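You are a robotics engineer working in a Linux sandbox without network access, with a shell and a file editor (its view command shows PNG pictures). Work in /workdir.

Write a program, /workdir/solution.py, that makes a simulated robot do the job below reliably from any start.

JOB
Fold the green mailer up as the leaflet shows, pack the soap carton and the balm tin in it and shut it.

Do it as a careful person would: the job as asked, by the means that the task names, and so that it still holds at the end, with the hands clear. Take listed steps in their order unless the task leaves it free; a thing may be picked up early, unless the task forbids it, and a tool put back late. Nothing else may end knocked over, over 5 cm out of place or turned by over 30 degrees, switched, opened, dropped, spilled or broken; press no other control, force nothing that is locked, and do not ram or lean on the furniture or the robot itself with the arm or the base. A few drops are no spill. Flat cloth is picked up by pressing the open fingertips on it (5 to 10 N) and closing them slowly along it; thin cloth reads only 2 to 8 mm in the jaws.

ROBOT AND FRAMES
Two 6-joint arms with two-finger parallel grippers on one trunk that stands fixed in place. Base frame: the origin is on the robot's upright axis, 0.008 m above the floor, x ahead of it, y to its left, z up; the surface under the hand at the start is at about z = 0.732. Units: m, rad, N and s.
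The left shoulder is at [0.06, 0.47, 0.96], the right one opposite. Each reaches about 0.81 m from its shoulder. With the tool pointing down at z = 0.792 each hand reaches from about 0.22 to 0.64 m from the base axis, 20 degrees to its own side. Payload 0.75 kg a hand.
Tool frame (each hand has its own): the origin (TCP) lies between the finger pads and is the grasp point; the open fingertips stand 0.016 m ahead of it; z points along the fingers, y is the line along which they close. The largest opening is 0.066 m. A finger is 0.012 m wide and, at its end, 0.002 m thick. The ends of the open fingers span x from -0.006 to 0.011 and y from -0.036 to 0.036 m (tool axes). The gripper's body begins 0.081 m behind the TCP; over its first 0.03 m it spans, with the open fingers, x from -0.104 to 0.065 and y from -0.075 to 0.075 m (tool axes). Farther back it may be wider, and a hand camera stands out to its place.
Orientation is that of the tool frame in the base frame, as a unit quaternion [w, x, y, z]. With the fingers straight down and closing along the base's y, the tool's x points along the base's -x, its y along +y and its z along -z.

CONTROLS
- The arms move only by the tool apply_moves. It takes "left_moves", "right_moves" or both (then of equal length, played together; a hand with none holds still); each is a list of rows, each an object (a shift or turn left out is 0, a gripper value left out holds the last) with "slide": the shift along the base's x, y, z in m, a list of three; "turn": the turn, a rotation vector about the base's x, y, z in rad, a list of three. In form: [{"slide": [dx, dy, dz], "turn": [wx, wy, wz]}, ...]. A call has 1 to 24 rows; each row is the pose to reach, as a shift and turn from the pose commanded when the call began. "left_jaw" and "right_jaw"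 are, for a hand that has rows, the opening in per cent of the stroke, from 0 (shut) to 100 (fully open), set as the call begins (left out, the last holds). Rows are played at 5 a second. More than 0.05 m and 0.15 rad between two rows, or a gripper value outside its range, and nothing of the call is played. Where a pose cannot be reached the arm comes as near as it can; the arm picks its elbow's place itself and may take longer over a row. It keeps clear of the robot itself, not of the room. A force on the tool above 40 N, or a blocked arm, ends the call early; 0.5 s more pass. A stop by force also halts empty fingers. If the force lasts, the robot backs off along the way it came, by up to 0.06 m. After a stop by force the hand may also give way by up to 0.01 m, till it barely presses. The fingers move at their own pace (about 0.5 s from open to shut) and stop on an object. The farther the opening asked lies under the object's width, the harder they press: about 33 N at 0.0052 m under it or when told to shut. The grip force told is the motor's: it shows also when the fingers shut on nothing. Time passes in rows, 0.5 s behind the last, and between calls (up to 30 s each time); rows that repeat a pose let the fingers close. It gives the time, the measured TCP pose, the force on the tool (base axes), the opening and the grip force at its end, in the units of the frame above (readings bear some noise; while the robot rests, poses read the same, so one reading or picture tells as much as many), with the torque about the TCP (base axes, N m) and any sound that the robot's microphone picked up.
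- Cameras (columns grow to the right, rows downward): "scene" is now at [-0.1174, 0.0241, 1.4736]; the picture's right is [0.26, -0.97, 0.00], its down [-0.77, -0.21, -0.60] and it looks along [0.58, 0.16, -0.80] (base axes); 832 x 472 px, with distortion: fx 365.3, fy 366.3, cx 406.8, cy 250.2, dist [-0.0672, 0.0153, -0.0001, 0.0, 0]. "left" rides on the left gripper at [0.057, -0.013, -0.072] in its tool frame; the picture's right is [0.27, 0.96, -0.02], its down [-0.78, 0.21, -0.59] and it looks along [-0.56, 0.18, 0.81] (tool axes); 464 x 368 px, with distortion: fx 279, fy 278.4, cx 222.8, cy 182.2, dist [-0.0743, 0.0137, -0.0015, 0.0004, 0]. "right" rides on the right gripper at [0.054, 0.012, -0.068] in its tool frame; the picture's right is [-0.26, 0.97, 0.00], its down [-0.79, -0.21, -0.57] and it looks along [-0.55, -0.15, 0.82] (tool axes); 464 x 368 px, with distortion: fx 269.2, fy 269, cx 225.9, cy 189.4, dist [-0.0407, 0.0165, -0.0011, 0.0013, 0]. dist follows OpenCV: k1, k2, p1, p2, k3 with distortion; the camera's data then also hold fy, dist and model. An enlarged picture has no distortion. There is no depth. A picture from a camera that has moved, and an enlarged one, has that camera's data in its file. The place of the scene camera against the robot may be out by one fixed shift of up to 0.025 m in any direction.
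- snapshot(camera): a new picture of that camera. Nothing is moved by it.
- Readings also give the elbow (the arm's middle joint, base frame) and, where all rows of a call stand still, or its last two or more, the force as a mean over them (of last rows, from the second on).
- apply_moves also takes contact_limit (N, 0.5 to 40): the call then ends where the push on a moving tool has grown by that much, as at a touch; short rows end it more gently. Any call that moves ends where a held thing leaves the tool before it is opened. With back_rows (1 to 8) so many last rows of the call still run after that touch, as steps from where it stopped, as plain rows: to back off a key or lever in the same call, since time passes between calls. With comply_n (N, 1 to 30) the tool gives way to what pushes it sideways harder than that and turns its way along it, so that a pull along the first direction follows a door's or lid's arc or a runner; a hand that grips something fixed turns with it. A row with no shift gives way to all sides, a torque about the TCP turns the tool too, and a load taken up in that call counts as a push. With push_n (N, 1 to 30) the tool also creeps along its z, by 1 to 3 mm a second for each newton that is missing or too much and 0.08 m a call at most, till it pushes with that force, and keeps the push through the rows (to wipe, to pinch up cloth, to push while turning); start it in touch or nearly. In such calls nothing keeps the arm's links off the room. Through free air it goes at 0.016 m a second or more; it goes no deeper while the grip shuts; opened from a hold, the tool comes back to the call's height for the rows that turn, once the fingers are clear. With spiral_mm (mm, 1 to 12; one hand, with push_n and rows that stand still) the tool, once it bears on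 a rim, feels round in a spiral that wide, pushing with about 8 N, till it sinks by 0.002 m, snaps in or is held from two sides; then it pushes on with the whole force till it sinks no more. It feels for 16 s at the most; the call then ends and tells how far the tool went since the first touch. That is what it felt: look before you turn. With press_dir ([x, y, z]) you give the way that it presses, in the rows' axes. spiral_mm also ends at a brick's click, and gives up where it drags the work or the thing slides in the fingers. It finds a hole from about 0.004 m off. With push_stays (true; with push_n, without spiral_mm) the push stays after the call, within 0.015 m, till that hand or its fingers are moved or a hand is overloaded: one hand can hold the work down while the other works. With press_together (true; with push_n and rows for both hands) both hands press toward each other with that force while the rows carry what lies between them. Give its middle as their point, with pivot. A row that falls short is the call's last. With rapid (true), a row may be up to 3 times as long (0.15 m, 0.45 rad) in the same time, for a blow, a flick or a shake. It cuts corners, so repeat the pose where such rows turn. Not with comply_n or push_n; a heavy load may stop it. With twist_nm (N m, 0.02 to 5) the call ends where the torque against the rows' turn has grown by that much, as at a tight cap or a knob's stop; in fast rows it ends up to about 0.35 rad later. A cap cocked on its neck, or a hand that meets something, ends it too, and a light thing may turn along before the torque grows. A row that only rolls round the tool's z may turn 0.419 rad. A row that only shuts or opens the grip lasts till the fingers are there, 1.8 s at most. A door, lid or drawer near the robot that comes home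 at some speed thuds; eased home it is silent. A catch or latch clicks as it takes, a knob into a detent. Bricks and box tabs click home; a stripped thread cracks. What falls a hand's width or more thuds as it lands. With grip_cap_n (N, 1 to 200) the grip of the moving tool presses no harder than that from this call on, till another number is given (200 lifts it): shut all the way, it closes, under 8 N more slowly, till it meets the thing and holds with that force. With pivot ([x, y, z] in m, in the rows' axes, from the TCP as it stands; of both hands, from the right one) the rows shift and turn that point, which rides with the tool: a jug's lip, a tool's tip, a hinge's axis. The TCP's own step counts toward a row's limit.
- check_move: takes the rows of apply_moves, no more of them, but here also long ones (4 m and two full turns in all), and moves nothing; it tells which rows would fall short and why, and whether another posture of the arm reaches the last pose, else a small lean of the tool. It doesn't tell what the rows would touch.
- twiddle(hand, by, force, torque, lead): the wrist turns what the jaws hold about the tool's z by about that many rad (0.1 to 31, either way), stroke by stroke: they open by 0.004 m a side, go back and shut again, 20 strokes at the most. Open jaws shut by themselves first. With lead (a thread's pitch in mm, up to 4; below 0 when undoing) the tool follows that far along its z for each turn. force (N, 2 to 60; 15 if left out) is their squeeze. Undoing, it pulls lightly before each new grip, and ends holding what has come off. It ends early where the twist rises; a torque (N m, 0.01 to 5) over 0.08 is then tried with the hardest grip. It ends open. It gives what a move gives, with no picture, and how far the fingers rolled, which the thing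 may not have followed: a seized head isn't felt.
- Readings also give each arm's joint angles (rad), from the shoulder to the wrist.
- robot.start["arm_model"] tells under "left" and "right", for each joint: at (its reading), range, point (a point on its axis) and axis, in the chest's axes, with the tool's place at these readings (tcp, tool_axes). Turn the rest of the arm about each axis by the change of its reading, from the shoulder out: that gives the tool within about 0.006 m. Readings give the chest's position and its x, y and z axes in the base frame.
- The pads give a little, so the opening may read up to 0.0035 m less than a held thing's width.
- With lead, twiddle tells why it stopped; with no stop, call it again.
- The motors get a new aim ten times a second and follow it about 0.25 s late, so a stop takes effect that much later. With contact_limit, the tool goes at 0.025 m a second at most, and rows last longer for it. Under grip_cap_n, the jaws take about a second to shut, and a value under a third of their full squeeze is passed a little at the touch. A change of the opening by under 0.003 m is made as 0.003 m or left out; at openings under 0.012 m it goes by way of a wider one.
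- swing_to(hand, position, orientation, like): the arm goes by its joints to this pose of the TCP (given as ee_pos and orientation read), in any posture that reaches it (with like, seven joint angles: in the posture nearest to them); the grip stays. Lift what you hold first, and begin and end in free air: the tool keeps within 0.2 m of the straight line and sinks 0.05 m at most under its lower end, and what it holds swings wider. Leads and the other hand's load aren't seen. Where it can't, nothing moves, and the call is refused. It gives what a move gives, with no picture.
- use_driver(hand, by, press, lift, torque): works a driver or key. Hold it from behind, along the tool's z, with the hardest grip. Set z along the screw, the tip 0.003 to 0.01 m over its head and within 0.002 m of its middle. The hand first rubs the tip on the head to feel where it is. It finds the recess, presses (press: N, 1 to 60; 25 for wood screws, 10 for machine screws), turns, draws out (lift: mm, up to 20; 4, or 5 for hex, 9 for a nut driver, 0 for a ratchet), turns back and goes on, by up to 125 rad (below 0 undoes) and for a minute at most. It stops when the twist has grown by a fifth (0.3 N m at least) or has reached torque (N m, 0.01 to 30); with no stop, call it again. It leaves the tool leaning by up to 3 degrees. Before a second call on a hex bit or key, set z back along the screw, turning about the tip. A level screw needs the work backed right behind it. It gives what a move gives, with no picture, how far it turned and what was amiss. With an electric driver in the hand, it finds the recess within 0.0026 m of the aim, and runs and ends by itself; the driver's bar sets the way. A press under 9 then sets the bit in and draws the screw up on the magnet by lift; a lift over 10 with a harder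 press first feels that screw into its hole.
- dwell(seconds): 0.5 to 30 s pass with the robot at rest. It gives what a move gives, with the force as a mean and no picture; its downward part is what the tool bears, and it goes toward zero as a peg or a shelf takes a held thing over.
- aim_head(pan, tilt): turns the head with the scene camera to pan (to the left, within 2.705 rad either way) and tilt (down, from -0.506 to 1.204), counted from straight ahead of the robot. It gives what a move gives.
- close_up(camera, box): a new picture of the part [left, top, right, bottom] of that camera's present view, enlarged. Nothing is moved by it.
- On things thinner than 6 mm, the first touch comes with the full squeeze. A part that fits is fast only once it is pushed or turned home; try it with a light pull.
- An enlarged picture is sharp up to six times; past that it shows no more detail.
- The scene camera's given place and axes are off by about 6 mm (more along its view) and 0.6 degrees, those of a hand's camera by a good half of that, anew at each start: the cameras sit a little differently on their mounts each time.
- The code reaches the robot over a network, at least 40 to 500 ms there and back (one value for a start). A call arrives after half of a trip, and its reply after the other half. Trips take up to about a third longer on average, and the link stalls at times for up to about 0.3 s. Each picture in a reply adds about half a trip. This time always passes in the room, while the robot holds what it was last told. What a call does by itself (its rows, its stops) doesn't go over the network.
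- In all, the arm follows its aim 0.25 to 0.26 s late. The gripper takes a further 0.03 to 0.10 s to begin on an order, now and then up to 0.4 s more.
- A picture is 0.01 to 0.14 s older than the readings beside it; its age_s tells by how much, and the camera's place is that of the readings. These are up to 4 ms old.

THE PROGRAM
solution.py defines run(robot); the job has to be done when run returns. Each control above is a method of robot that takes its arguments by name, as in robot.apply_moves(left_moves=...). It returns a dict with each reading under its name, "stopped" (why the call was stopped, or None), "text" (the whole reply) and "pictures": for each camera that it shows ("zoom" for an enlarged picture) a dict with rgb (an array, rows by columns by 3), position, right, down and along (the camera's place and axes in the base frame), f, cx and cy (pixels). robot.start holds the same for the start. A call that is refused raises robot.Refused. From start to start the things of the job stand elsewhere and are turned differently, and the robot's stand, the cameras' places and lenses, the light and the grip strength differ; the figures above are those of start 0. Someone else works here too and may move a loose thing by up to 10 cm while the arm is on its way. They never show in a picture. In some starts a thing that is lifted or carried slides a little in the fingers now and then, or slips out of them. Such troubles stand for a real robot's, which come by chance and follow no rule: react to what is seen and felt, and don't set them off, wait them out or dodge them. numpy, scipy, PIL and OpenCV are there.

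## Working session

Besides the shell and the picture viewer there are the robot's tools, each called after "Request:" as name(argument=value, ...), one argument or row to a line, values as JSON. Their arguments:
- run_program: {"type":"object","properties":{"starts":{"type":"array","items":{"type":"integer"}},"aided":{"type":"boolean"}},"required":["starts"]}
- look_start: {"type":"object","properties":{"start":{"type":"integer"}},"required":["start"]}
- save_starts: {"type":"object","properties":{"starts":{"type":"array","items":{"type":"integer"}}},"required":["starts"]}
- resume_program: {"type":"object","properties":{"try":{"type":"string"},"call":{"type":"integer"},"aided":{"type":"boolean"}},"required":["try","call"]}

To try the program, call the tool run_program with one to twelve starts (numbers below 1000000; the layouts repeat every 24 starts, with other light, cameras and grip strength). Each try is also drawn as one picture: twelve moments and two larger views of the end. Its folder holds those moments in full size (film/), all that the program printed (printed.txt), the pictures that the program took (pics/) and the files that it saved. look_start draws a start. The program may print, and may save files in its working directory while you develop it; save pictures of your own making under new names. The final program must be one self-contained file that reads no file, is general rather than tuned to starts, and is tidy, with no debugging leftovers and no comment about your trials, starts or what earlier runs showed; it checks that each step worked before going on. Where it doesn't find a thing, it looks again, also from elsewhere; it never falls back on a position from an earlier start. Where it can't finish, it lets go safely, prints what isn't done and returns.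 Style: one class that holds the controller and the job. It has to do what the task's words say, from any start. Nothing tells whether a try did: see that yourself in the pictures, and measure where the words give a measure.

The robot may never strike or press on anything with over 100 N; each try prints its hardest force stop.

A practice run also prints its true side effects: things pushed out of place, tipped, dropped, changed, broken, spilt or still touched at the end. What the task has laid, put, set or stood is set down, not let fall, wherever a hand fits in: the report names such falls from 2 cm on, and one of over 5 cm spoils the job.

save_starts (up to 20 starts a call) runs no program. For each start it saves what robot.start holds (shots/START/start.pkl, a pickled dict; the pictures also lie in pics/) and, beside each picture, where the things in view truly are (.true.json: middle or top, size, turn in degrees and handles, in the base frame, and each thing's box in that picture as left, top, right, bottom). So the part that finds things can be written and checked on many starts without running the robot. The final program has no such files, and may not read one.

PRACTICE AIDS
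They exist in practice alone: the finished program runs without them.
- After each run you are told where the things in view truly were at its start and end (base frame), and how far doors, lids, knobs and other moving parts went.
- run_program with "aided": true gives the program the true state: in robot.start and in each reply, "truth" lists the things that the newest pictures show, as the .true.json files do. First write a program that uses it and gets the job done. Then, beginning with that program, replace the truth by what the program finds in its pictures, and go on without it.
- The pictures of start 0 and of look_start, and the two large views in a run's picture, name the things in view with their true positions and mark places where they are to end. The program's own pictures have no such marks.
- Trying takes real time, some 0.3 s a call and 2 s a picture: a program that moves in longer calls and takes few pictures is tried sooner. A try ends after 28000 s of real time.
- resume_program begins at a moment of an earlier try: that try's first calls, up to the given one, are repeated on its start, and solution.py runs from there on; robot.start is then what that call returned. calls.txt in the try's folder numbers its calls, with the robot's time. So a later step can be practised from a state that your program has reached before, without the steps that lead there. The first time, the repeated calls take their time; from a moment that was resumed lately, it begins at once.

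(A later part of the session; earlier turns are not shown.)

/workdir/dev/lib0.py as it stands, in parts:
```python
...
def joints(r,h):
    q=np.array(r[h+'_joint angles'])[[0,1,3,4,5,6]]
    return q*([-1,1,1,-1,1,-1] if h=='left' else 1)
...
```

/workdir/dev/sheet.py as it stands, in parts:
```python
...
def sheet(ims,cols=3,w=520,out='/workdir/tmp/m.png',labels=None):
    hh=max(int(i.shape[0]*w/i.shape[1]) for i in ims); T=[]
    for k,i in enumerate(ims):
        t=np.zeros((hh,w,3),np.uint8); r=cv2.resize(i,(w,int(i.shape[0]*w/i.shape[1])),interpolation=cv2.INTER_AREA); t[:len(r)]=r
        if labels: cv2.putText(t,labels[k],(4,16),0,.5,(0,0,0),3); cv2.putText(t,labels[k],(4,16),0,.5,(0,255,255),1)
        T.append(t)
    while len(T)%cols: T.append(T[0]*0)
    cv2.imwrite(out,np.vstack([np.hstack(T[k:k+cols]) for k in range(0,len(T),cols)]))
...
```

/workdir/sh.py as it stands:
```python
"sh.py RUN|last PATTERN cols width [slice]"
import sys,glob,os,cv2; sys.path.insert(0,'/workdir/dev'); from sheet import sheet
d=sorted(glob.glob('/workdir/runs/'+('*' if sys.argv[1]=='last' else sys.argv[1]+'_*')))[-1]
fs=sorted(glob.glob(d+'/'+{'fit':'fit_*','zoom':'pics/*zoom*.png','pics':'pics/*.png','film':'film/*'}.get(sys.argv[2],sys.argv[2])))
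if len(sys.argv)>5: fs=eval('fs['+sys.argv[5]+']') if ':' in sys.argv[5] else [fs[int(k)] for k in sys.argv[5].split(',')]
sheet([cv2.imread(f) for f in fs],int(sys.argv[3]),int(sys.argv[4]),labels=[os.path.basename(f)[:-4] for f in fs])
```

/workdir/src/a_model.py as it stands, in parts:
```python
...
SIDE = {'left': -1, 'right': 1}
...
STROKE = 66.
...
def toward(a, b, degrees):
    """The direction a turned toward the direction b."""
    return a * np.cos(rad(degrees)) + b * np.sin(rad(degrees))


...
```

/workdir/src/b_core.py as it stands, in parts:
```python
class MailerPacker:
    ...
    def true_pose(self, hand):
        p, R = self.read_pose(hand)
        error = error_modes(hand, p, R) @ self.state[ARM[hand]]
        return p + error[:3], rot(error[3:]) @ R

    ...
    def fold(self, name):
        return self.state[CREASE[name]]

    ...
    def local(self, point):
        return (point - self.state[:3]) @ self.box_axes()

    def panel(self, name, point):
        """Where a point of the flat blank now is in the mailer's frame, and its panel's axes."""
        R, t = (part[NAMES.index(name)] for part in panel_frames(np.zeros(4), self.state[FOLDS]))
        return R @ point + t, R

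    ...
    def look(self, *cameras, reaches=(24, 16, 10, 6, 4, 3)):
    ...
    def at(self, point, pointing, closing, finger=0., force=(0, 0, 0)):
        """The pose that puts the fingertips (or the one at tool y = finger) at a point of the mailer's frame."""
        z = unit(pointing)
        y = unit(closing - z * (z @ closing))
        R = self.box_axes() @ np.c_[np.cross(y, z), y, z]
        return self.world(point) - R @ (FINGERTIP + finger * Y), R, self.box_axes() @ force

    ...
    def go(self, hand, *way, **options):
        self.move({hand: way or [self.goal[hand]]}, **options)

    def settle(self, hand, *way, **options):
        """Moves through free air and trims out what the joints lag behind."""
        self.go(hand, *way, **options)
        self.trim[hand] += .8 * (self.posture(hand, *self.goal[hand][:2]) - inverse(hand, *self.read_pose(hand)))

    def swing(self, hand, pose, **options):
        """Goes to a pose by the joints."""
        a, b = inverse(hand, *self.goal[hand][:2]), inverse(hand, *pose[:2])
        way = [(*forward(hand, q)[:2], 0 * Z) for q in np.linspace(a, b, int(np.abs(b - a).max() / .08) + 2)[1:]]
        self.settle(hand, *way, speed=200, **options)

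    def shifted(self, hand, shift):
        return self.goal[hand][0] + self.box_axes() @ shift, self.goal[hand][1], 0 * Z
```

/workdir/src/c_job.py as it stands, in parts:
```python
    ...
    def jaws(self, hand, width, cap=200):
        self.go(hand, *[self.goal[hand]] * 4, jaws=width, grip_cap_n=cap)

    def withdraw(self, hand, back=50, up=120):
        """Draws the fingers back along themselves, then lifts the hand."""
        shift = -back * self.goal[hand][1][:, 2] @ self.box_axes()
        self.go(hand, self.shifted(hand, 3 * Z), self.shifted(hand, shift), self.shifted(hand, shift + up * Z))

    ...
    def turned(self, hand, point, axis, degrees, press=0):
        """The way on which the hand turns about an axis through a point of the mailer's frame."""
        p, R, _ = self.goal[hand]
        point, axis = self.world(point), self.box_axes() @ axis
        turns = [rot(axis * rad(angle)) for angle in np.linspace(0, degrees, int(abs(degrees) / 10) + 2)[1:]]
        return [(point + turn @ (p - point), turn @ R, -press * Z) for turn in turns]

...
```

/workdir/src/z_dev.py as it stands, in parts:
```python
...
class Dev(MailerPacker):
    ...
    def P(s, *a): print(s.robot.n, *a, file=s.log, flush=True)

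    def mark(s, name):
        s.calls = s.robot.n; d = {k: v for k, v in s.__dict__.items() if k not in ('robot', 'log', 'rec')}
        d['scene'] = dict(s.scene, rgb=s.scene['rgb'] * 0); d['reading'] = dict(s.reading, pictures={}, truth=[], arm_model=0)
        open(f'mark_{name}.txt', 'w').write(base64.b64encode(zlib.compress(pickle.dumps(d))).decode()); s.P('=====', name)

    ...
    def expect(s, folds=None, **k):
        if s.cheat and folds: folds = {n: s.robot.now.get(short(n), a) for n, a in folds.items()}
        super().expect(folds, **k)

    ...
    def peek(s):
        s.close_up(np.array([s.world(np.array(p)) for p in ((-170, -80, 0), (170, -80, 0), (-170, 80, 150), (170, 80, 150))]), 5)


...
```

```bash
cd /workdir && ./lg 190 | sed -E 's/ (LbE|LfE)=[0-9?]+//g'; python3 sh.py last zoom 4 390 -8:
```

```text
192 l -190,93,31 e0,0,1 F3,-14,4 w0 g24 M387,225,-95,t0 RbE=83 RfE=87 b=64 f=89
193 l -118,92,27 e2,-2,-4 F-2,15,-8 w0 g23 M387,225,-95,t0 RbE=83 RfE=87 b=64 f=89
194 l -80,59,46 e-8,4,-2 F-2,15,-10 w0 g24 M388,224,-96,t4 LW=-4 RbE=83 RfE=87 b=92 f=92 lid=6
196 l -193,86,41 e-3,2,2 F3,-13,5 w0 g23 M387,225,-95,t0 RbE=83 RfE=87 b=78 f=90
197 l -193,85,119 e-3,1,-1 F-3,12,-7 w0 g24 M387,226,-95,t0 RbE=83 RfE=87 b=78 f=90 lid=6
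198 l -92,-48,104 e-1,3,3 F-1,10,-5 w50 g0 M387,225,-95,t0 RbE=83 RfE=87 b=78 f=90 lid=6
200   fit 266/291 378,224,733,-95 f=103? b=77 lid=6 tuck=14 RfE=84? RbE=93 | M387,225,-95,t0 RbE=83 RfE=87 b=78 f=90 lid=6
201 l -66,-53,70 e0,0,-1 F-1,3,4 w50 g0 M387,226,-95,t0 RbE=83 RfE=87 b=78 f=90 lid=6
202 l -40,-54,41 e0,1,1 F-2,-7,5 w50 g0 M387,226,-95,t0 RbE=83 RfE=87 b=78 f=90 lid=6
203 l -39,-53,40 e1,1,0 F-2,-6,5 w2 g30 M389,224,-96,t0 RbE=83 RfE=87 b=78 f=91 lid=6
204 l -40,-56,40 e0,0,0 F1,9,-9 w2 g29 M388,225,-95,t0 RbE=83 RfE=87 b=77 f=90 lid=6
205 r 38,-57,39 e0,2,-2 F6,-2,3 w40 g0 M388,225,-95,t0 RbE=83 RfE=87 b=77 f=89 lid=6
206 r 136,-56,160 e-2,3,-2 F-9,3,-6 w40 g0 M388,225,-95,t0 RbE=83 RfE=87 b=77 f=89 lid=6
207 l -38,-56,42 e2,1,2 F4,7,-9 w2 g30 M383,229,-78,t1 RbE=83 RfE=87 b=77 f=88 lid=6
208   fit 109/169 377,229,733,-78 f=86? b=77 lid=6 tuck=14 RfE=83? RbE=93 | M384,229,-78,t1 RbE=83 RfE=87 b=77 f=88 lid=6
208 ===== rb
209 r 256,2,69 e1,2,-1 F3,-9,6 w0 g23 M384,229,-78,t1 RfE=87 b=77 f=88 lid=6
210 l -53,-60,54 e1,1,1 F1,4,6 w2 g30 M382,233,-79,t15 Lo=14 RfE=87 b=77 f=89 lid=6
211 r 224,-2,35 e-1,-2,0 F6,-10,5 w0 g24 M381,233,-79,t15 Lo=14 RfE=87 b=77 f=89 lid=6
212 r 185,0,32 e1,0,0 F6,-11,7 w0 g23 M381,233,-79,t15 Lo=14 RbE=83 RfE=87 b=77 f=89
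214 l -40,-59,43 e2,2,3 F-2,-1,-8 w2 g30 M384,229,-78,t1 RbE=83 RfE=87 Ri=7 Ro=20 Rt=8 b=77 f=89
215 r 161,3,65 e5,3,-8 F1,3,-8 w0 g23 M385,230,-77,t1 RbE=83 RfE=87 Ri=6 Ro=39 Rt=7 b=77 f=88
216 r 146,3,70 e3,3,2 F11,-16,3 w66 g0 M385,230,-78,t1 RbE=84 RfE=88 Ri=4 Ro=71 Rt=5 b=77 f=88
217 l -41,-59,43 e2,2,2 F-6,-3,6 w2 g30 r 146,1,61 e3,1,-7 F-7,16,-8 w66 g0 M381,152,-77,t1 RbE=83 RfE=88 Ri=3 Ro=69 Rt=4 b=76 f=89
218 ===== rightup
219 r 90,9,71 e7,9,5 F18,-11,6 w65 g0 M382,155,-76,t0 RbE=98 RfE=90 Ri=25 Ro=90 Rt=65 b=77 f=89 lid=6
221 r 89,1,35 e-1,1,3 F3,-4,6 w66 g0 M380,152,-77,t0 RbE=92 RfE=90 Ri=84 Ro=89 Rt=56 b=77 f=89
223 r 87,-1,29 e-3,-1,3 F8,-7,6 w50 g0 M380,149,-78,t1 RbE=89 RfE=89 Ri=95 Ro=89 Rt=53 b=77 f=88
224 r 85,-3,24 e-5,-3,3 F12,-10,8 w36 g1 M379,146,-79,t1 RbE=89 RfE=89 Ri=101 Ro=89 Rt=51 b=77 f=88
225 r 85,0,22 e-5,0,4 F-5,2,7 w26 g8 M380,149,-78,t0 RbE=89 RfE=90 Ri=110 Ro=89 Rt=49 b=78 f=89
226 r 91,3,21 e1,3,3 F14,-11,8 w9 g27 M382,150,-77,t0 RbE=90 RfE=90 Ri=124 Ro=90 Rt=54 b=78 f=89
228 r 86,-2,19 e-4,-2,1 F-2,1,4 w40 g0 M380,148,-78,t0 RbE=89 RfE=90 Ri=111 Ro=89 Rt=44 b=79 f=89
229 r 90,-35,103 e0,-2,-7 F-3,2,-6 w40 g0 M379,146,-79,t0 RbE=83 RfE=87 Ri=66 Ro=51 Rt=33 b=79 f=89
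230 ===== rside
```

View /workdir/tmp/m.png

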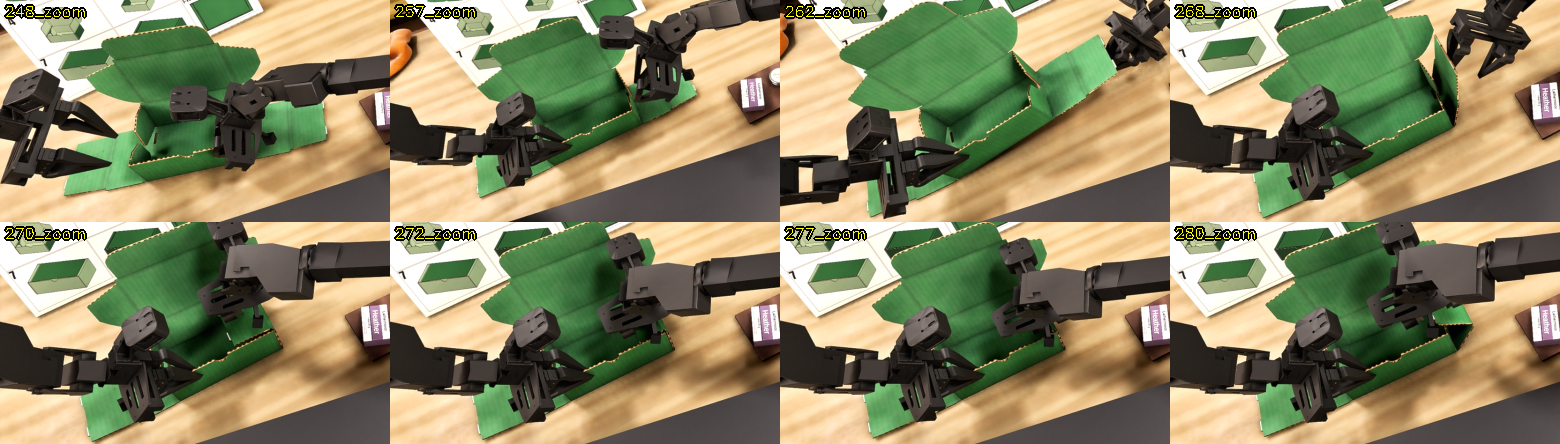

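```bash
cd /workdir && cat > jobs/j9.py <<'EOF'
def job(d):
    d.cheat = not hasattr(d, 'dry'); hand = 'right'; side = X
    def pose(point, slope, gap, F=0):
        pointing = toward(toward(-side, -Z, slope), Y, 25 * max(0, slope / 45 - 1))
        return d.at(point, pointing, np.cross(pointing, -Y), SIDE[hand] * gap / 2, -F * Z)
    rising = lambda angle, slope: pose(95 * side + 95 * toward(side, Z, angle), slope, 66)
    rolling = lambda angle, slope: pose(88 * side + 66 * Z + 38 * toward(Z, -side, angle), slope, STROKE)
    d.go(hand, rising(48, 35)); d.expect({'right outer': 45, 'right top': 3, 'right inner': 3, 'right back ear': 83, 'front': 89})
    d.jaws('left', 40); d.withdraw('left', 70, 30); d.expect({'front': 83})
    p, R = d.panel('left back ear', np.array([-113, 95, 0])); lean = 25 - (90 - d.fold('back'))
    G = lambda b: d.at(p - b * toward(-Z, Y, lean), toward(-Z, Y, lean), X)
    d.swing('left', G(60), jaws=40); d.look('scene', 'left')
    d.settle('left', G(40)); d.go('left', G(0), speed=50); d.jaws('left', 0)
    d.go('left', *d.turned('left', 56.5 * Y + 1.5 * Z, X, 92 - d.fold('back'), 10)); d.peek(); d.mark('ear')
    d.go(hand, rising(70, 45), rising(90, 55), rolling(30, 65), rolling(60, 78), rolling(90, 90), speed=50)
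    d.go(hand, rolling(115, 90), pose(57 * side + 32 * Z, 90, STROKE), speed=40); d.mark('over')
    for gap, height in ((50, 26), (36, 22), (24, 22), (0, 22)):
        d.go(hand, *[pose(90 * side + height * Z, 90, 0)] * 3, jaws=gap, grip_cap_n=12)
    d.go(hand, pose(90 * side + 18 * Z, 90, 0, 15), speed=30)
    d.go(hand, pose(90 * side + 18 * Z, 90, 0)); d.jaws(hand, 0)
    d.jaws(hand, 40); d.withdraw(hand, 80, 20); d.go(hand, d.shifted(hand, 80 * X)); d.peek(); d.mark('rside')
EOF
./mk j9 040 rightup && python3 dry.py 10
```

```text
040_start10 call 218
227 == ear
229 == over
240 == rside
calls 240
```

Request:
resume_program(
  try="040_start10",
  call=218,
  aided=true,
)

```text
start 10: the program ran to its end; ended at 507 s after 12 calls; force stops 0; side effects: order box left back ear is still touched; order box right inner is still touched; picture: runs/041_start10/film.png
truly, at the start (base frame, m): green mailer middle [0.331, 0.165, 0.737], turned -88.0 degrees; soap carton middle [0.331, -0.12, 0.755], turned 168.0 degrees; green mailer inside top [0.335, 0.165, 0.738], turned -88.0 degrees; balm tin middle [0.357, -0.193, 0.754], turned -92.0 degrees; order board middle [0.344, -0.174, 0.74], turned -168.0 degrees; green mailer right inner wall middle [0.337, -0.029, 0.737], turned to 0.0 degrees (shut 90.0, open 0.0); green mailer right wall top middle [0.336, 0.005, 0.737], turned to 0.0 degrees (shut 90.0, open 0.0); green mailer left outer wall middle [0.327, 0.29, 0.737], turned to -0.0 degrees (shut 90.0, open 0.0); green mailer left back ear middle [0.414, 0.283, 0.737], turned to 0.0 degrees (shut 90.0, open 0.0); green mailer back wall middle [0.419, 0.168, 0.737], turned to -0.0 degrees (shut 90.0, open 0.0); green mailer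 right outer wall middle [0.335, 0.04, 0.737], turned to -0.0 degrees (shut 90.0, open 0.0); green mailer left wall top middle [0.326, 0.325, 0.737], turned to 0.0 degrees (shut 90.0, open 0.0); green mailer left front ear middle [0.241, 0.277, 0.737], turned to -0.0 degrees (shut 90.0, open 0.0); green mailer front wall middle [0.243, 0.163, 0.737], turned to 0.0 degrees (shut 90.0, open 0.0); green mailer left inner wall middle [0.325, 0.359, 0.737], turned to 0.0 degrees (shut 90.0, open 0.0); green mailer right front ear middle [0.248, 0.048, 0.737], turned to -0.0 degrees (shut 90.0, open 0.0)
truly, at the end (base frame, m): green mailer middle [0.404, 0.176, 0.738], turned -68.0 degrees; soap carton middle [0.331, -0.12, 0.755], turned 168.0 degrees; green mailer inside top [0.408, 0.178, 0.74], turned -68.0 degrees; balm tin middle [0.357, -0.193, 0.754], turned -92.0 degrees; green mailer left back ear middle [0.398, 0.273, 0.766], turned to 87.3 degrees (shut 90.0, open 0.0); green mailer left front ear middle [0.337, 0.247, 0.77], turned to 89.4 degrees (shut 90.0, open 0.0); green mailer right inner wall middle [0.453, 0.054, 0.832], turned to 8.0 degrees (shut 90.0, open 0.0); green mailer left outer wall middle [0.357, 0.292, 0.737], turned to 0.9 degrees (shut 90.0, open 0.0); green mailer right wall top middle [0.451, 0.061, 0.799], turned to 8.4 degrees (shut 90.0, open 0.0); green mailer left lid wing middle [0.407, 0.293, 0.855], turned to -0.5 degrees (shut 90.0, open 0.0); green mailer left wall top middle [0.344, 0.325, 0.737], turned to 1.2 degrees (shut 90.0, open 0.0); green mailer back wall middle [0.455, 0.198, 0.77], turned to 92.4 degrees (shut 90.0, open 0.0); green mailer right outer wall middle [0.445, 0.076, 0.768], turned to 61.0 degrees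 (shut 90.0, open 0.0); green mailer right lid wing middle [0.486, 0.098, 0.858], turned to 0.2 degrees (shut 90.0, open 0.0); green mailer left inner wall middle [0.331, 0.356, 0.738], turned to 0.1 degrees (shut 90.0, open 0.0); green mailer lid middle [0.446, 0.195, 0.856], turned to 5.5 degrees (shut 90.0, open 0.0)
truly, parts that move: green mailer right inner wall turns from 90 (shut) to 0 (open) degrees: 0 at the start, 0 to 8 on the way, 8 at the end; green mailer right wall top turns from 90 (shut) to 0 (open) degrees: 0 at the start, 0 to 8.4 on the way, 8.4 at the end; green mailer left outer wall turns from 90 (shut) to 0 (open) degrees: -0 at the start, -0 to 13.7 on the way, 0.9 at the end; green mailer left back ear turns from 90 (shut) to 0 (open) degrees: 0 at the start, 0 to 90.1 on the way, 87.3 at the end; green mailer back wall turns from 90 (shut) to 0 (open) degrees: -0 at the start, -0 to 92.4 on the way, 92.4 at the end; green mailer right outer wall turns from 90 (shut) to 0 (open) degrees: -0 at the start, -0 to 70.7 on the way, 61 at the end; green mailer left wall top turns from 90 (shut) to 0 (open) degrees: 0 at the start, 0 to 1.4 on the way, 1.2 at the end; green mailer left front ear turns from 90 (shut) to 0 (open) degrees: -0 at the start, -0 to 89.7 on the way, 89.4 at the end
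```

```bash
cd /workdir && ./lg 230 | sed -E 's/ (lid|LfE)=[0-9?]+//g'
```

```text
219 r 180,2,43 e2,2,-1 F-1,2,3 w66 g0 M380,150,-78,t1 LbE=85 RbE=83 RfE=87 Ro=46 b=76 f=89
220 l -39,-59,43 e3,2,2 F-6,-4,6 w40 g0 M380,150,-77,t1 LbE=85 RbE=83 RfE=87 Ro=46 b=76 f=83
221 l -85,-60,128 e2,1,3 F1,-1,-7 w40 g0 M380,151,-77,t1 LbE=85 RbE=83 RfE=87 Ro=46 f=83
222 l -93,31,105 e0,1,2 F-9,-5,0 w40 g0 M380,151,-77,t1 LbE=85 RbE=83 RfE=87 Ro=46 b=76 tuck=14
224   fit 229/297 373,150,733,-77 f=82 b=77 tuck=14 LbE=83 RfE=83? RbE=82 Ro=44 Rt=4? Ri=3? | M380,151,-77,t1 LbE=85 RbE=83 RfE=87 Ro=46 b=76 tuck=14
225 l -91,36,85 e2,1,2 F2,1,5 w40 g0 M380,151,-77,t1 LbE=85 RbE=83 RfE=87 Ro=46 b=76
226 l -96,41,42 e-3,-2,-2 F-4,-2,4 w40 g0 M380,151,-77,t1 LbE=85 RbE=83 RfE=87 Ro=46 b=76
227 l -96,42,42 e-3,-1,-3 F-1,-2,3 w2 g30 M381,158,-77,t0 LbE=90 RbE=83 RfE=87 Ro=45 b=76
228 l -96,33,36 e-3,1,-3 F4,3,11 w2 g30 M383,159,-77,t0 LbE=90 RbE=88 RfE=87 Ro=45 b=92
229 ===== ear
230 r 165,60,77 e0,0,0 F-10,16,-3 w65 g0 M404,176,-68,t1 LbE=87 Ri=8 Ro=61 Rt=8 b=92 stopped in row 16 (right hand): the arm was blocked; the commanded pose is now the measured one
230 ERR a move was cut short (stopped in row 16 (right hand): the arm was blocked; the commanded pose is now the measured one)
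```

```bash
cd /workdir && python3 sh.py last film 2 700 -2:
```

```text
(no output)
```

View /workdir/tmp/m.png

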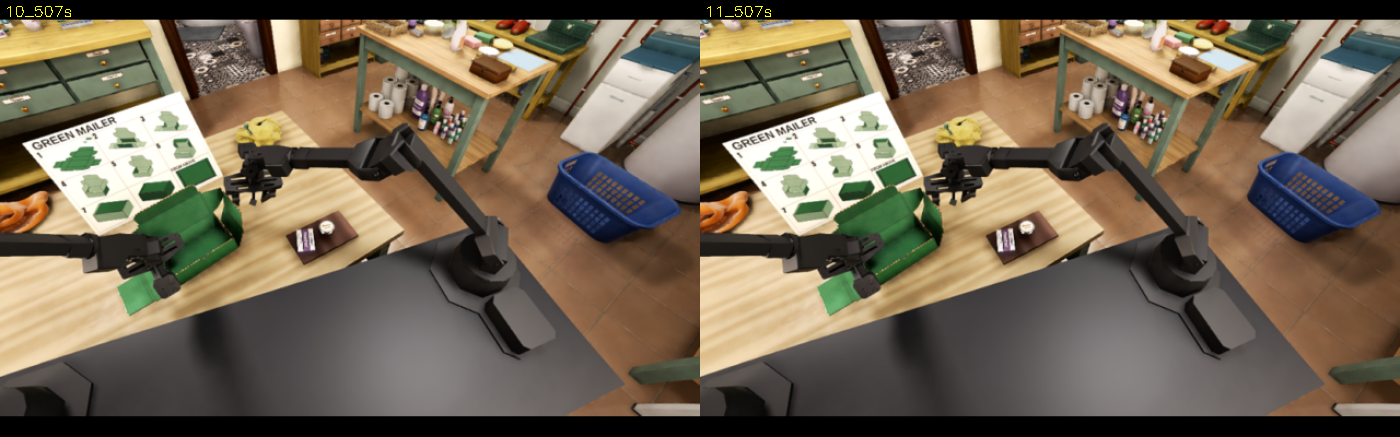

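```bash
cd /workdir && cat > fl.py <<'EOF'
"fl.py RUN slice [x0 y0 x1 y1 (fractions)] : cropped film frames"
import sys,glob,os,cv2; sys.path.insert(0,'/workdir/dev'); from sheet import sheet
d=sorted(glob.glob('/workdir/runs/'+('*' if sys.argv[1]=='last' else sys.argv[1]+'_*')))[-1]
fs=sorted(glob.glob(d+'/film/*')); fs=eval('fs['+sys.argv[2]+']'); c=[float(a) for a in sys.argv[3:7]] or [.05,.2,.6,.75]
def crop(i): h,w=i.shape[:2]; return i[int(c[1]*h):int(c[3]*h),int(c[0]*w):int(c[2]*w)]
sheet([crop(cv2.imread(f)) for f in fs],4,390,labels=[os.path.basename(f)[:-4] for f in fs])
EOF
ls runs/041_start10/film; tail -5 runs/041_start10/calls.txt; python3 fl.py last 4:
```

```text
00_436s.png
01_436s.png
02_459s.png
03_459s.png
04_459s.png
05_459s.png
06_486s.png
07_486s.png
08_486s.png
09_486s.png
10_507s.png
11_507s.png
226 499.1 s apply_moves
227 500.8 s apply_moves
228 502.5 s apply_moves
229 502.8 s close_up
230 506.7 s apply_moves
```

View /workdir/tmp/m.png

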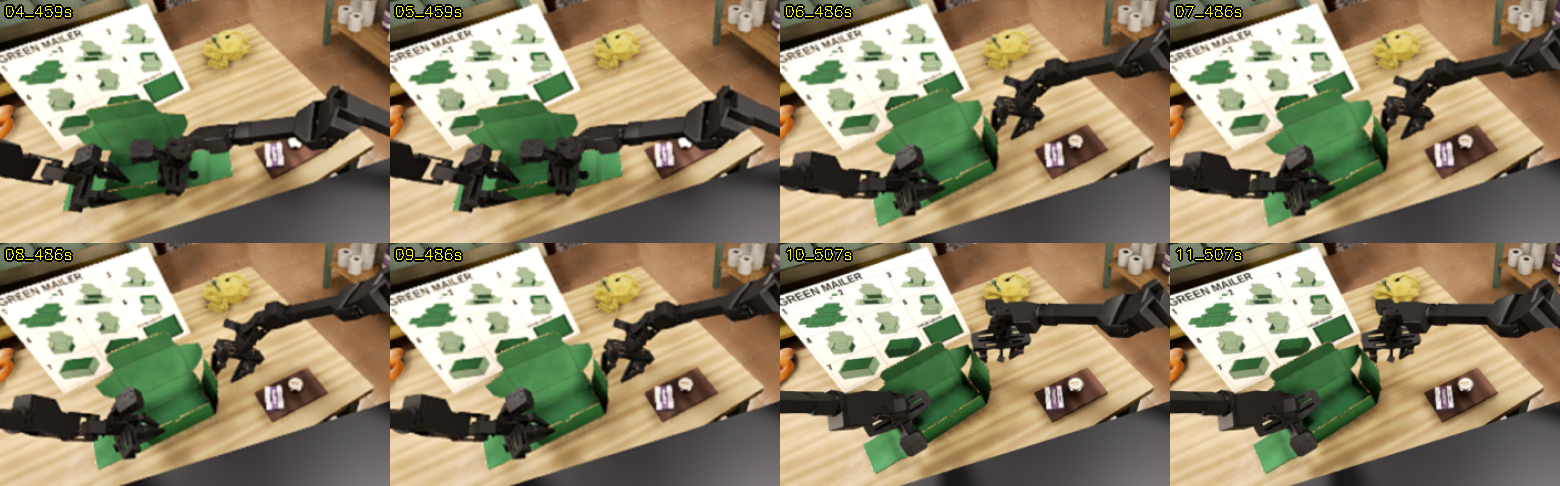

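```bash
cd /workdir && python3 - <<'EOF'
p='jobs/j9.py'; s=open(p).read()
a=s.index("    d.go(hand, rising(48, 35))"); b=s.index("    d.go(hand, rolling(115")
s=s[:a]+'''    for P in (rising(70, 45), rising(90, 55), rolling(30, 65), rolling(60, 78), rolling(90, 90)):
        d.go(hand, P, speed=50); d.P(np.degrees(d.joints[hand]).round(), np.degrees(d.reading['right_joint angles']).round(), d.local(d.true_pose('left')[0]).round()); d.peek()
'''+s[b:]
open('jobs/j10.py','w').write(s)
EOF
./mk j10 041 ear
```

```text
041_start10 call 229
```

Request:
resume_program(
  try="041_start10",
  call=229,
  aided=true,
)

```text
start 10: the program ran to its end; ended at 510 s after 7 calls; force stops 0; side effects: order box left back ear is still touched; order box right inner is still touched; picture: runs/042_start10/film.png
truly, at the start (base frame, m): green mailer middle [0.331, 0.165, 0.737], turned -88.0 degrees; soap carton middle [0.331, -0.12, 0.755], turned 168.0 degrees; green mailer inside top [0.335, 0.165, 0.738], turned -88.0 degrees; balm tin middle [0.357, -0.193, 0.754], turned -92.0 degrees; order board middle [0.344, -0.174, 0.74], turned -168.0 degrees; green mailer right inner wall middle [0.337, -0.029, 0.737], turned to 0.0 degrees (shut 90.0, open 0.0); green mailer right wall top middle [0.336, 0.005, 0.737], turned to 0.0 degrees (shut 90.0, open 0.0); green mailer left outer wall middle [0.327, 0.29, 0.737], turned to -0.0 degrees (shut 90.0, open 0.0); green mailer left back ear middle [0.414, 0.283, 0.737], turned to 0.0 degrees (shut 90.0, open 0.0); green mailer back wall middle [0.419, 0.168, 0.737], turned to -0.0 degrees (shut 90.0, open 0.0); green mailer right outer wall middle [0.335, 0.04, 0.737], turned to -0.0 degrees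 (shut 90.0, open 0.0); green mailer left wall top middle [0.326, 0.325, 0.737], turned to 0.0 degrees (shut 90.0, open 0.0); green mailer left front ear middle [0.241, 0.277, 0.737], turned to -0.0 degrees (shut 90.0, open 0.0); green mailer front wall middle [0.243, 0.163, 0.737], turned to 0.0 degrees (shut 90.0, open 0.0); green mailer left inner wall middle [0.325, 0.359, 0.737], turned to 0.0 degrees (shut 90.0, open 0.0); green mailer right front ear middle [0.248, 0.048, 0.737], turned to -0.0 degrees (shut 90.0, open 0.0)
truly, at the end (base frame, m): green mailer middle [0.403, 0.176, 0.738], turned -68.0 degrees; soap carton middle [0.331, -0.12, 0.755], turned 168.0 degrees; green mailer inside top [0.407, 0.178, 0.74], turned -68.0 degrees; balm tin middle [0.357, -0.193, 0.754], turned -92.0 degrees; green mailer left back ear middle [0.397, 0.272, 0.766], turned to 87.3 degrees (shut 90.0, open 0.0); green mailer left front ear middle [0.337, 0.247, 0.77], turned to 89.4 degrees (shut 90.0, open 0.0); green mailer right inner wall middle [0.452, 0.053, 0.831], turned to 8.4 degrees (shut 90.0, open 0.0); green mailer left outer wall middle [0.357, 0.292, 0.737], turned to 0.8 degrees (shut 90.0, open 0.0); green mailer right wall top middle [0.449, 0.06, 0.798], turned to 8.8 degrees (shut 90.0, open 0.0); green mailer left lid wing middle [0.407, 0.292, 0.855], turned to -0.5 degrees (shut 90.0, open 0.0); green mailer left wall top middle [0.344, 0.325, 0.737], turned to 1.2 degrees (shut 90.0, open 0.0); green mailer back wall middle [0.454, 0.197, 0.77], turned to 92.4 degrees (shut 90.0, open 0.0); green mailer right outer wall middle [0.443, 0.075, 0.767], turned to 60.7 degrees (shut 90.0, open 0.0); green mailer right lid wing middle [0.484, 0.097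, 0.857], turned to 0.2 degrees (shut 90.0, open 0.0); green mailer left inner wall middle [0.331, 0.356, 0.738], turned to 0.1 degrees (shut 90.0, open 0.0); green mailer lid middle [0.446, 0.194, 0.855], turned to 5.5 degrees (shut 90.0, open 0.0)
truly, parts that move: green mailer right inner wall turns from 90 (shut) to 0 (open) degrees: 0 at the start, 0 to 11 on the way, 8.4 at the end; green mailer right wall top turns from 90 (shut) to 0 (open) degrees: 0 at the start, 0 to 10.3 on the way, 8.8 at the end; green mailer left outer wall turns from 90 (shut) to 0 (open) degrees: -0 at the start, -0 to 6.1 on the way, 0.8 at the end; green mailer left back ear turns from 90 (shut) to 0 (open) degrees: 0 at the start, 0 to 90.1 on the way, 87.3 at the end; green mailer back wall turns from 90 (shut) to 0 (open) degrees: -0 at the start, -0 to 92.4 on the way, 92.4 at the end; green mailer right outer wall turns from 90 (shut) to 0 (open) degrees: -0 at the start, -0 to 69 on the way, 60.7 at the end; green mailer left wall top turns from 90 (shut) to 0 (open) degrees: 0 at the start, 0 to 1.2 on the way, 1.2 at the end; green mailer left front ear turns from 90 (shut) to 0 (open) degrees: -0 at the start, -0 to 89.5 on the way, 89.4 at the end
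```

```bash
cd /workdir && ./lg 230 | sed -E 's/ (lid|LfE)=[0-9?]+//g'
```

```text
230 r 153,0,60 e3,0,-6 F0,1,-8 w66 g0 M383,159,-77,t0 LbE=90 RbE=88 RfE=87 Ri=3 Ro=62 Rt=4 b=92
230 [ 40.  47.  77.  57.  48. -12.] [ 40.  48.   0.  77.  57.  48. -12.] [-96.  22.  48.]
232 r 148,20,73 e26,20,-3 F10,-2,-4 w64 g0 M386,160,-75,t3 LbE=90 Lo=3 RbE=89 RfE=87 Ri=8 Ro=61 Rt=8 b=92
232 [47. 45. 73. 38. 42.  9.] [44. 46.  0. 73. 38. 42.  8.] [-98.  23.  48.]
234 r 148,43,89 e49,43,4 F26,-15,7 w64 g0 M396,167,-71,t6 LbE=90 Lo=6 RbE=89 RfE=87 Ri=11 Ro=59 Rt=10 b=92
234 [53. 47. 65. 16. 44. 32.] [47. 46.  0. 65. 16. 44. 30.] [-105.   28.   48.]
236 r 165,59,76 e0,0,0 F-10,16,-3 w65 g0 M403,176,-68,t1 LbE=88 Ri=8 Ro=61 Rt=9 b=92 stopped in row 4 (right hand): the arm was blocked; the commanded pose is now the measured one
236 ERR a move was cut short (stopped in row 4 (right hand): the arm was blocked; the commanded pose is now the measured one)
```

```bash
cd /workdir && python3 sh.py last zoom 2 780 -2:
```

```text
(no output)
```

View /workdir/tmp/m.png

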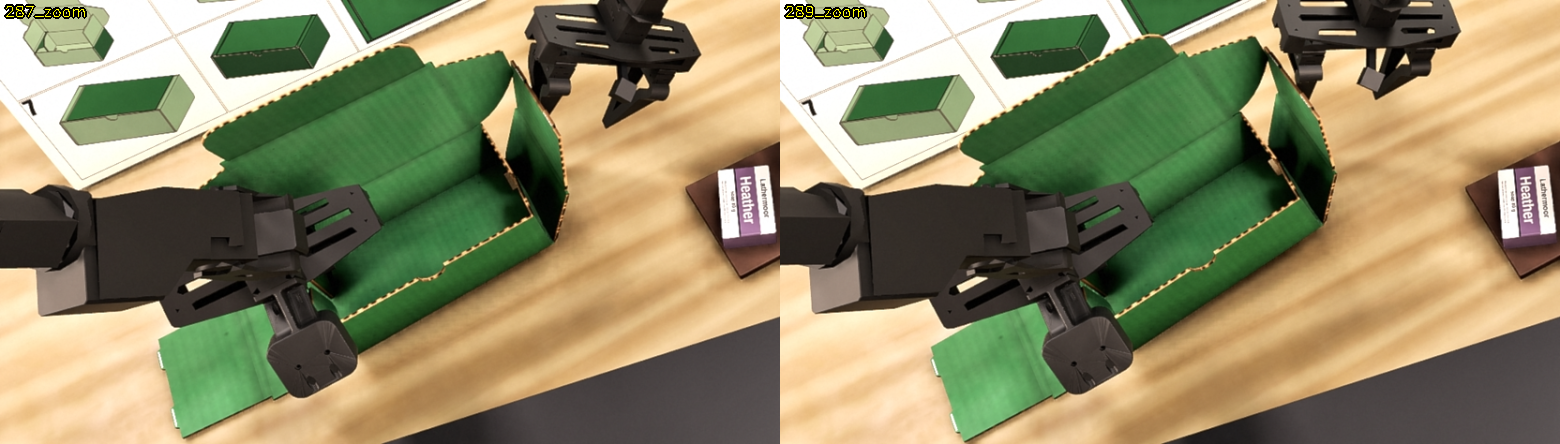

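```bash
cd /workdir && python3 - <<'EOF'
p='jobs/j9.py'; s=open(p).read()
a=s.index("    d.go(hand, rising(48, 35))"); b=s.index("    d.jaws('left', 40)"); c=s.index("    d.go(hand, rising(70, 45)"); e=s.index("    for gap, height")
s=s[:a]+'''    d.go(hand, rising(90, 55), rolling(30, 65), rolling(60, 78), rolling(90, 90), speed=50)
    d.go(hand, rolling(115, 90), pose(57 * side + 32 * Z, 90, STROKE), speed=40)
    for gap, height in ((50, 26), (36, 24)):
        d.go(hand, *[pose(90 * side + height * Z, 90, 0)] * 3, jaws=gap, grip_cap_n=12)
    d.expect({'right outer': 89, 'right top': 50, 'right inner': 100, 'right back ear': 90, 'front': 89}); d.mark('loose')
'''+s[b:c]+s[e:].replace("(50, 26), (36, 22), ","")
open(p,'w').write(s)
EOF
./mk j9 040 rightup && python3 dry.py 10
```

```text
040_start10 call 218
222 == loose
230 == ear
239 == rside
calls 239
```

Request:
resume_program(
  try="040_start10",
  call=218,
  aided=true,
)

```text
start 10: the program ran to its end; ended at 523 s after 23 calls; force stops 0; side effects: order box left back ear is still touched; picture: runs/043_start10/film.png
truly, at the start (base frame, m): green mailer middle [0.331, 0.165, 0.737], turned -88.0 degrees; soap carton middle [0.331, -0.12, 0.755], turned 168.0 degrees; green mailer inside top [0.335, 0.165, 0.738], turned -88.0 degrees; balm tin middle [0.357, -0.193, 0.754], turned -92.0 degrees; order board middle [0.344, -0.174, 0.74], turned -168.0 degrees; green mailer right inner wall middle [0.337, -0.029, 0.737], turned to 0.0 degrees (shut 90.0, open 0.0); green mailer right wall top middle [0.336, 0.005, 0.737], turned to 0.0 degrees (shut 90.0, open 0.0); green mailer left outer wall middle [0.327, 0.29, 0.737], turned to -0.0 degrees (shut 90.0, open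 0.0); green mailer left back ear middle [0.414, 0.283, 0.737], turned to 0.0 degrees (shut 90.0, open 0.0); green mailer back wall middle [0.419, 0.168, 0.737], turned to -0.0 degrees (shut 90.0, open 0.0); green mailer right outer wall middle [0.335, 0.04, 0.737], turned to -0.0 degrees (shut 90.0, open 0.0); green mailer left wall top middle [0.326, 0.325, 0.737], turned to 0.0 degrees (shut 90.0, open 0.0); green mailer left front ear middle [0.241, 0.277, 0.737], turned to -0.0 degrees (shut 90.0, open 0.0); green mailer front wall middle [0.243, 0.163, 0.737], turned to 0.0 degrees (shut 90.0, open 0.0); green mailer left inner wall middle [0.325, 0.359, 0.737], turned to 0.0 degrees (shut 90.0, open 0.0); green mailer right front ear middle [0.248, 0.048, 0.737], turned to -0.0 degrees (shut 90.0, open 0.0)
truly, at the end (base frame, m): green mailer middle [0.384, 0.142, 0.737], turned -77.0 degrees; soap carton middle [0.331, -0.12, 0.755], turned 168.0 degrees; green mailer inside top [0.388, 0.143, 0.739], turned -77.0 degrees; balm tin middle [0.357, -0.193, 0.754], turned -92.0 degrees; green mailer left back ear middle [0.394, 0.237, 0.767], turned to 88.1 degrees (shut 90.0, open 0.0); green mailer left front ear middle [0.329, 0.222, 0.77], turned to 89.4 degrees (shut 90.0, open 0.0); green mailer left outer wall middle [0.356, 0.264, 0.737], turned to 0.7 degrees (shut 90.0, open 0.0); green mailer left lid wing middle [0.41, 0.256, 0.855], turned to -0.7 degrees (shut 90.0, open 0.0); green mailer left wall top middle [0.348, 0.298, 0.738], turned to 1.2 degrees (shut 90.0, open 0.0); green mailer back wall middle [0.438, 0.154, 0.769], turned to 91.4 degrees (shut 90.0, open 0.0); green mailer right wall top middle [0.404, 0.053, 0.803], turned to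 41.7 degrees (shut 90.0, open 0.0); green mailer left inner wall middle [0.341, 0.331, 0.739], turned to 0.1 degrees (shut 90.0, open 0.0); green mailer lid middle [0.433, 0.153, 0.855], turned to 2.7 degrees (shut 90.0, open 0.0); green mailer right lid wing middle [0.459, 0.051, 0.855], turned to -4.8 degrees (shut 90.0, open 0.0); green mailer right front ear middle [0.369, 0.046, 0.77], turned to 89.4 degrees (shut 90.0, open 0.0); green mailer front wall middle [0.325, 0.129, 0.768], turned to 83.3 degrees (shut 90.0, open 0.0)
truly, parts that move: green mailer right inner wall turns from 90 (shut) to 0 (open) degrees: 0 at the start, 0 to 121.2 on the way, 85 at the end; green mailer right wall top turns from 90 (shut) to 0 (open) degrees: 0 at the start, 0 to 65.1 on the way, 41.7 at the end; green mailer left outer wall turns from 90 (shut) to 0 (open) degrees: -0 at the start, -0 to 0.8 on the way, 0.7 at the end; green mailer left back ear turns from 90 (shut) to 0 (open) degrees: 0 at the start, 0 to 88.8 on the way, 88.1 at the end; green mailer back wall turns from 90 (shut) to 0 (open) degrees: -0 at the start, -0 to 91.5 on the way, 91.4 at the end; green mailer right outer wall turns from 90 (shut) to 0 (open) degrees: -0 at the start, -0 to 90.4 on the way, 89.4 at the end; green mailer left wall top turns from 90 (shut) to 0 (open) degrees: 0 at the start, 0 to 1.2 on the way, 1.2 at the end; green mailer left front ear turns from 90 (shut) to 0 (open) degrees: -0 at the start, -0 to 89.5 on the way, 89.4 at the end
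```

```bash
cd /workdir && ./lg 230 | sed -E 's/ (lid|LfE)=[0-9?]+//g'
```

```text
219 r 90,9,71 e7,9,5 F17,-11,4 w65 g0 M382,155,-76,t0 LbE=85 RbE=98 RfE=90 Ri=25 Ro=90 Rt=65 b=77 f=89
220 r 88,1,36 e-2,1,4 F-3,2,7 w66 g1 M380,151,-77,t0 LbE=85 RbE=92 RfE=90 Ri=82 Ro=90 Rt=56 b=77 f=89
221 r 86,-1,29 e-4,-1,3 F1,-1,5 w52 g0 M380,149,-78,t1 LbE=85 RbE=89 RfE=89 Ri=94 Ro=89 Rt=53 b=77 f=89
222 r 84,-3,26 e-6,-3,2 F-6,3,4 w37 g1 M379,147,-79,t1 LbE=85 RbE=89 RfE=89 Ri=100 Ro=89 Rt=51 b=77 f=88
222 ===== loose
223 l -38,-60,43 e4,1,2 F-3,-4,4 w40 g0 M381,142,-79,t0 LbE=84 RbE=89 RfE=89 Ri=101 Ro=89 Rt=50 b=77 f=84
224 l -85,-59,128 e2,2,4 F0,-1,-7 w40 g0 M381,141,-79,t0 LbE=84 RbE=89 RfE=89 Ri=100 Ro=89 Rt=50 b=78 f=84
225 l -94,32,105 e-1,1,2 F-8,-5,2 w40 g0 M381,141,-79,t0 LbE=84 RbE=89 RfE=89 Ri=100 Ro=89 Rt=50 b=78 f=84
227   fit 233/257 372,139,733,-79 f=84 b=77 tuck=14 LbE=83 RfE=84? RbE=90? Ro=88 Rt=48? Ri=99? | M381,141,-79,t0 LbE=84 RbE=89 RfE=89 Ri=100 Ro=89 Rt=50 b=78 f=84
228 l -92,35,83 e1,0,0 F-7,-6,3 w40 g0 M381,141,-79,t0 LbE=84 RbE=89 RfE=89 Ri=100 Ro=89 Rt=50 b=78 f=84
229 l -93,42,44 e0,-1,0 F-5,-4,4 w40 g0 M381,141,-79,t0 LbE=84 RbE=89 RfE=89 Ri=100 Ro=89 Rt=50 b=78 f=84
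230 l -92,42,44 e1,-1,0 F-2,-2,4 w2 g30 M382,142,-78,t0 LbE=89 RbE=89 RfE=89 Ri=102 Ro=89 Rt=50 b=78 f=84
231 l -90,33,39 e3,0,0 F6,3,12 w2 g30 M383,142,-78,t0 LbE=88 RbE=89 RfE=89 Ri=100 Ro=88 Rt=51 b=92 f=83
232 ===== ear
233 r 88,-3,15 e-2,-3,-7 F-21,15,-8 w25 g1 M383,142,-78,t0 LbE=88 RbE=90 RfE=90 Ri=119 Ro=90 Rt=51 b=91 f=83
234 r 89,-4,15 e-1,-4,-7 F-6,3,-1 w8 g15 M383,142,-78,t1 LbE=89 RbE=90 RfE=90 Ri=121 Ro=90 Rt=58 b=91 f=83
235 r 89,-4,13 e-1,-4,-5 F0,0,18 w8 g16 M383,142,-78,t0 LbE=88 RbE=90 RfE=90 Ri=120 Ro=90 Rt=60 b=91 f=83
236 r 89,-3,15 e-1,-3,-3 F3,-4,0 w8 g16 M383,142,-77,t1 LbE=89 RbE=90 RfE=90 Ri=120 Ro=90 Rt=60 b=91 f=83
237 r 89,-3,15 e-1,-3,-3 F2,-3,0 w8 g16 M383,142,-77,t1 LbE=89 RbE=90 RfE=90 Ri=120 Ro=90 Rt=60 b=91 f=83
238 r 88,-2,15 e-2,-2,-3 F-1,0,-6 w40 g0 M384,142,-77,t0 LbE=88 RbE=90 RfE=90 Ri=106 Ro=90 Rt=57 b=91 f=83
239 r 92,-33,105 e2,1,-5 F-2,1,-6 w40 g0 M384,142,-77,t0 LbE=88 RW=-5 RbE=90 RfE=89 Ri=85 Ro=89 Rt=43 b=91
240 r 171,-34,106 e1,0,-4 F-12,10,-4 w40 g0 M384,142,-77,t0 LbE=88 RW=-5 RfE=89 Rt=42 b=91 f=83
241 ===== rside
```

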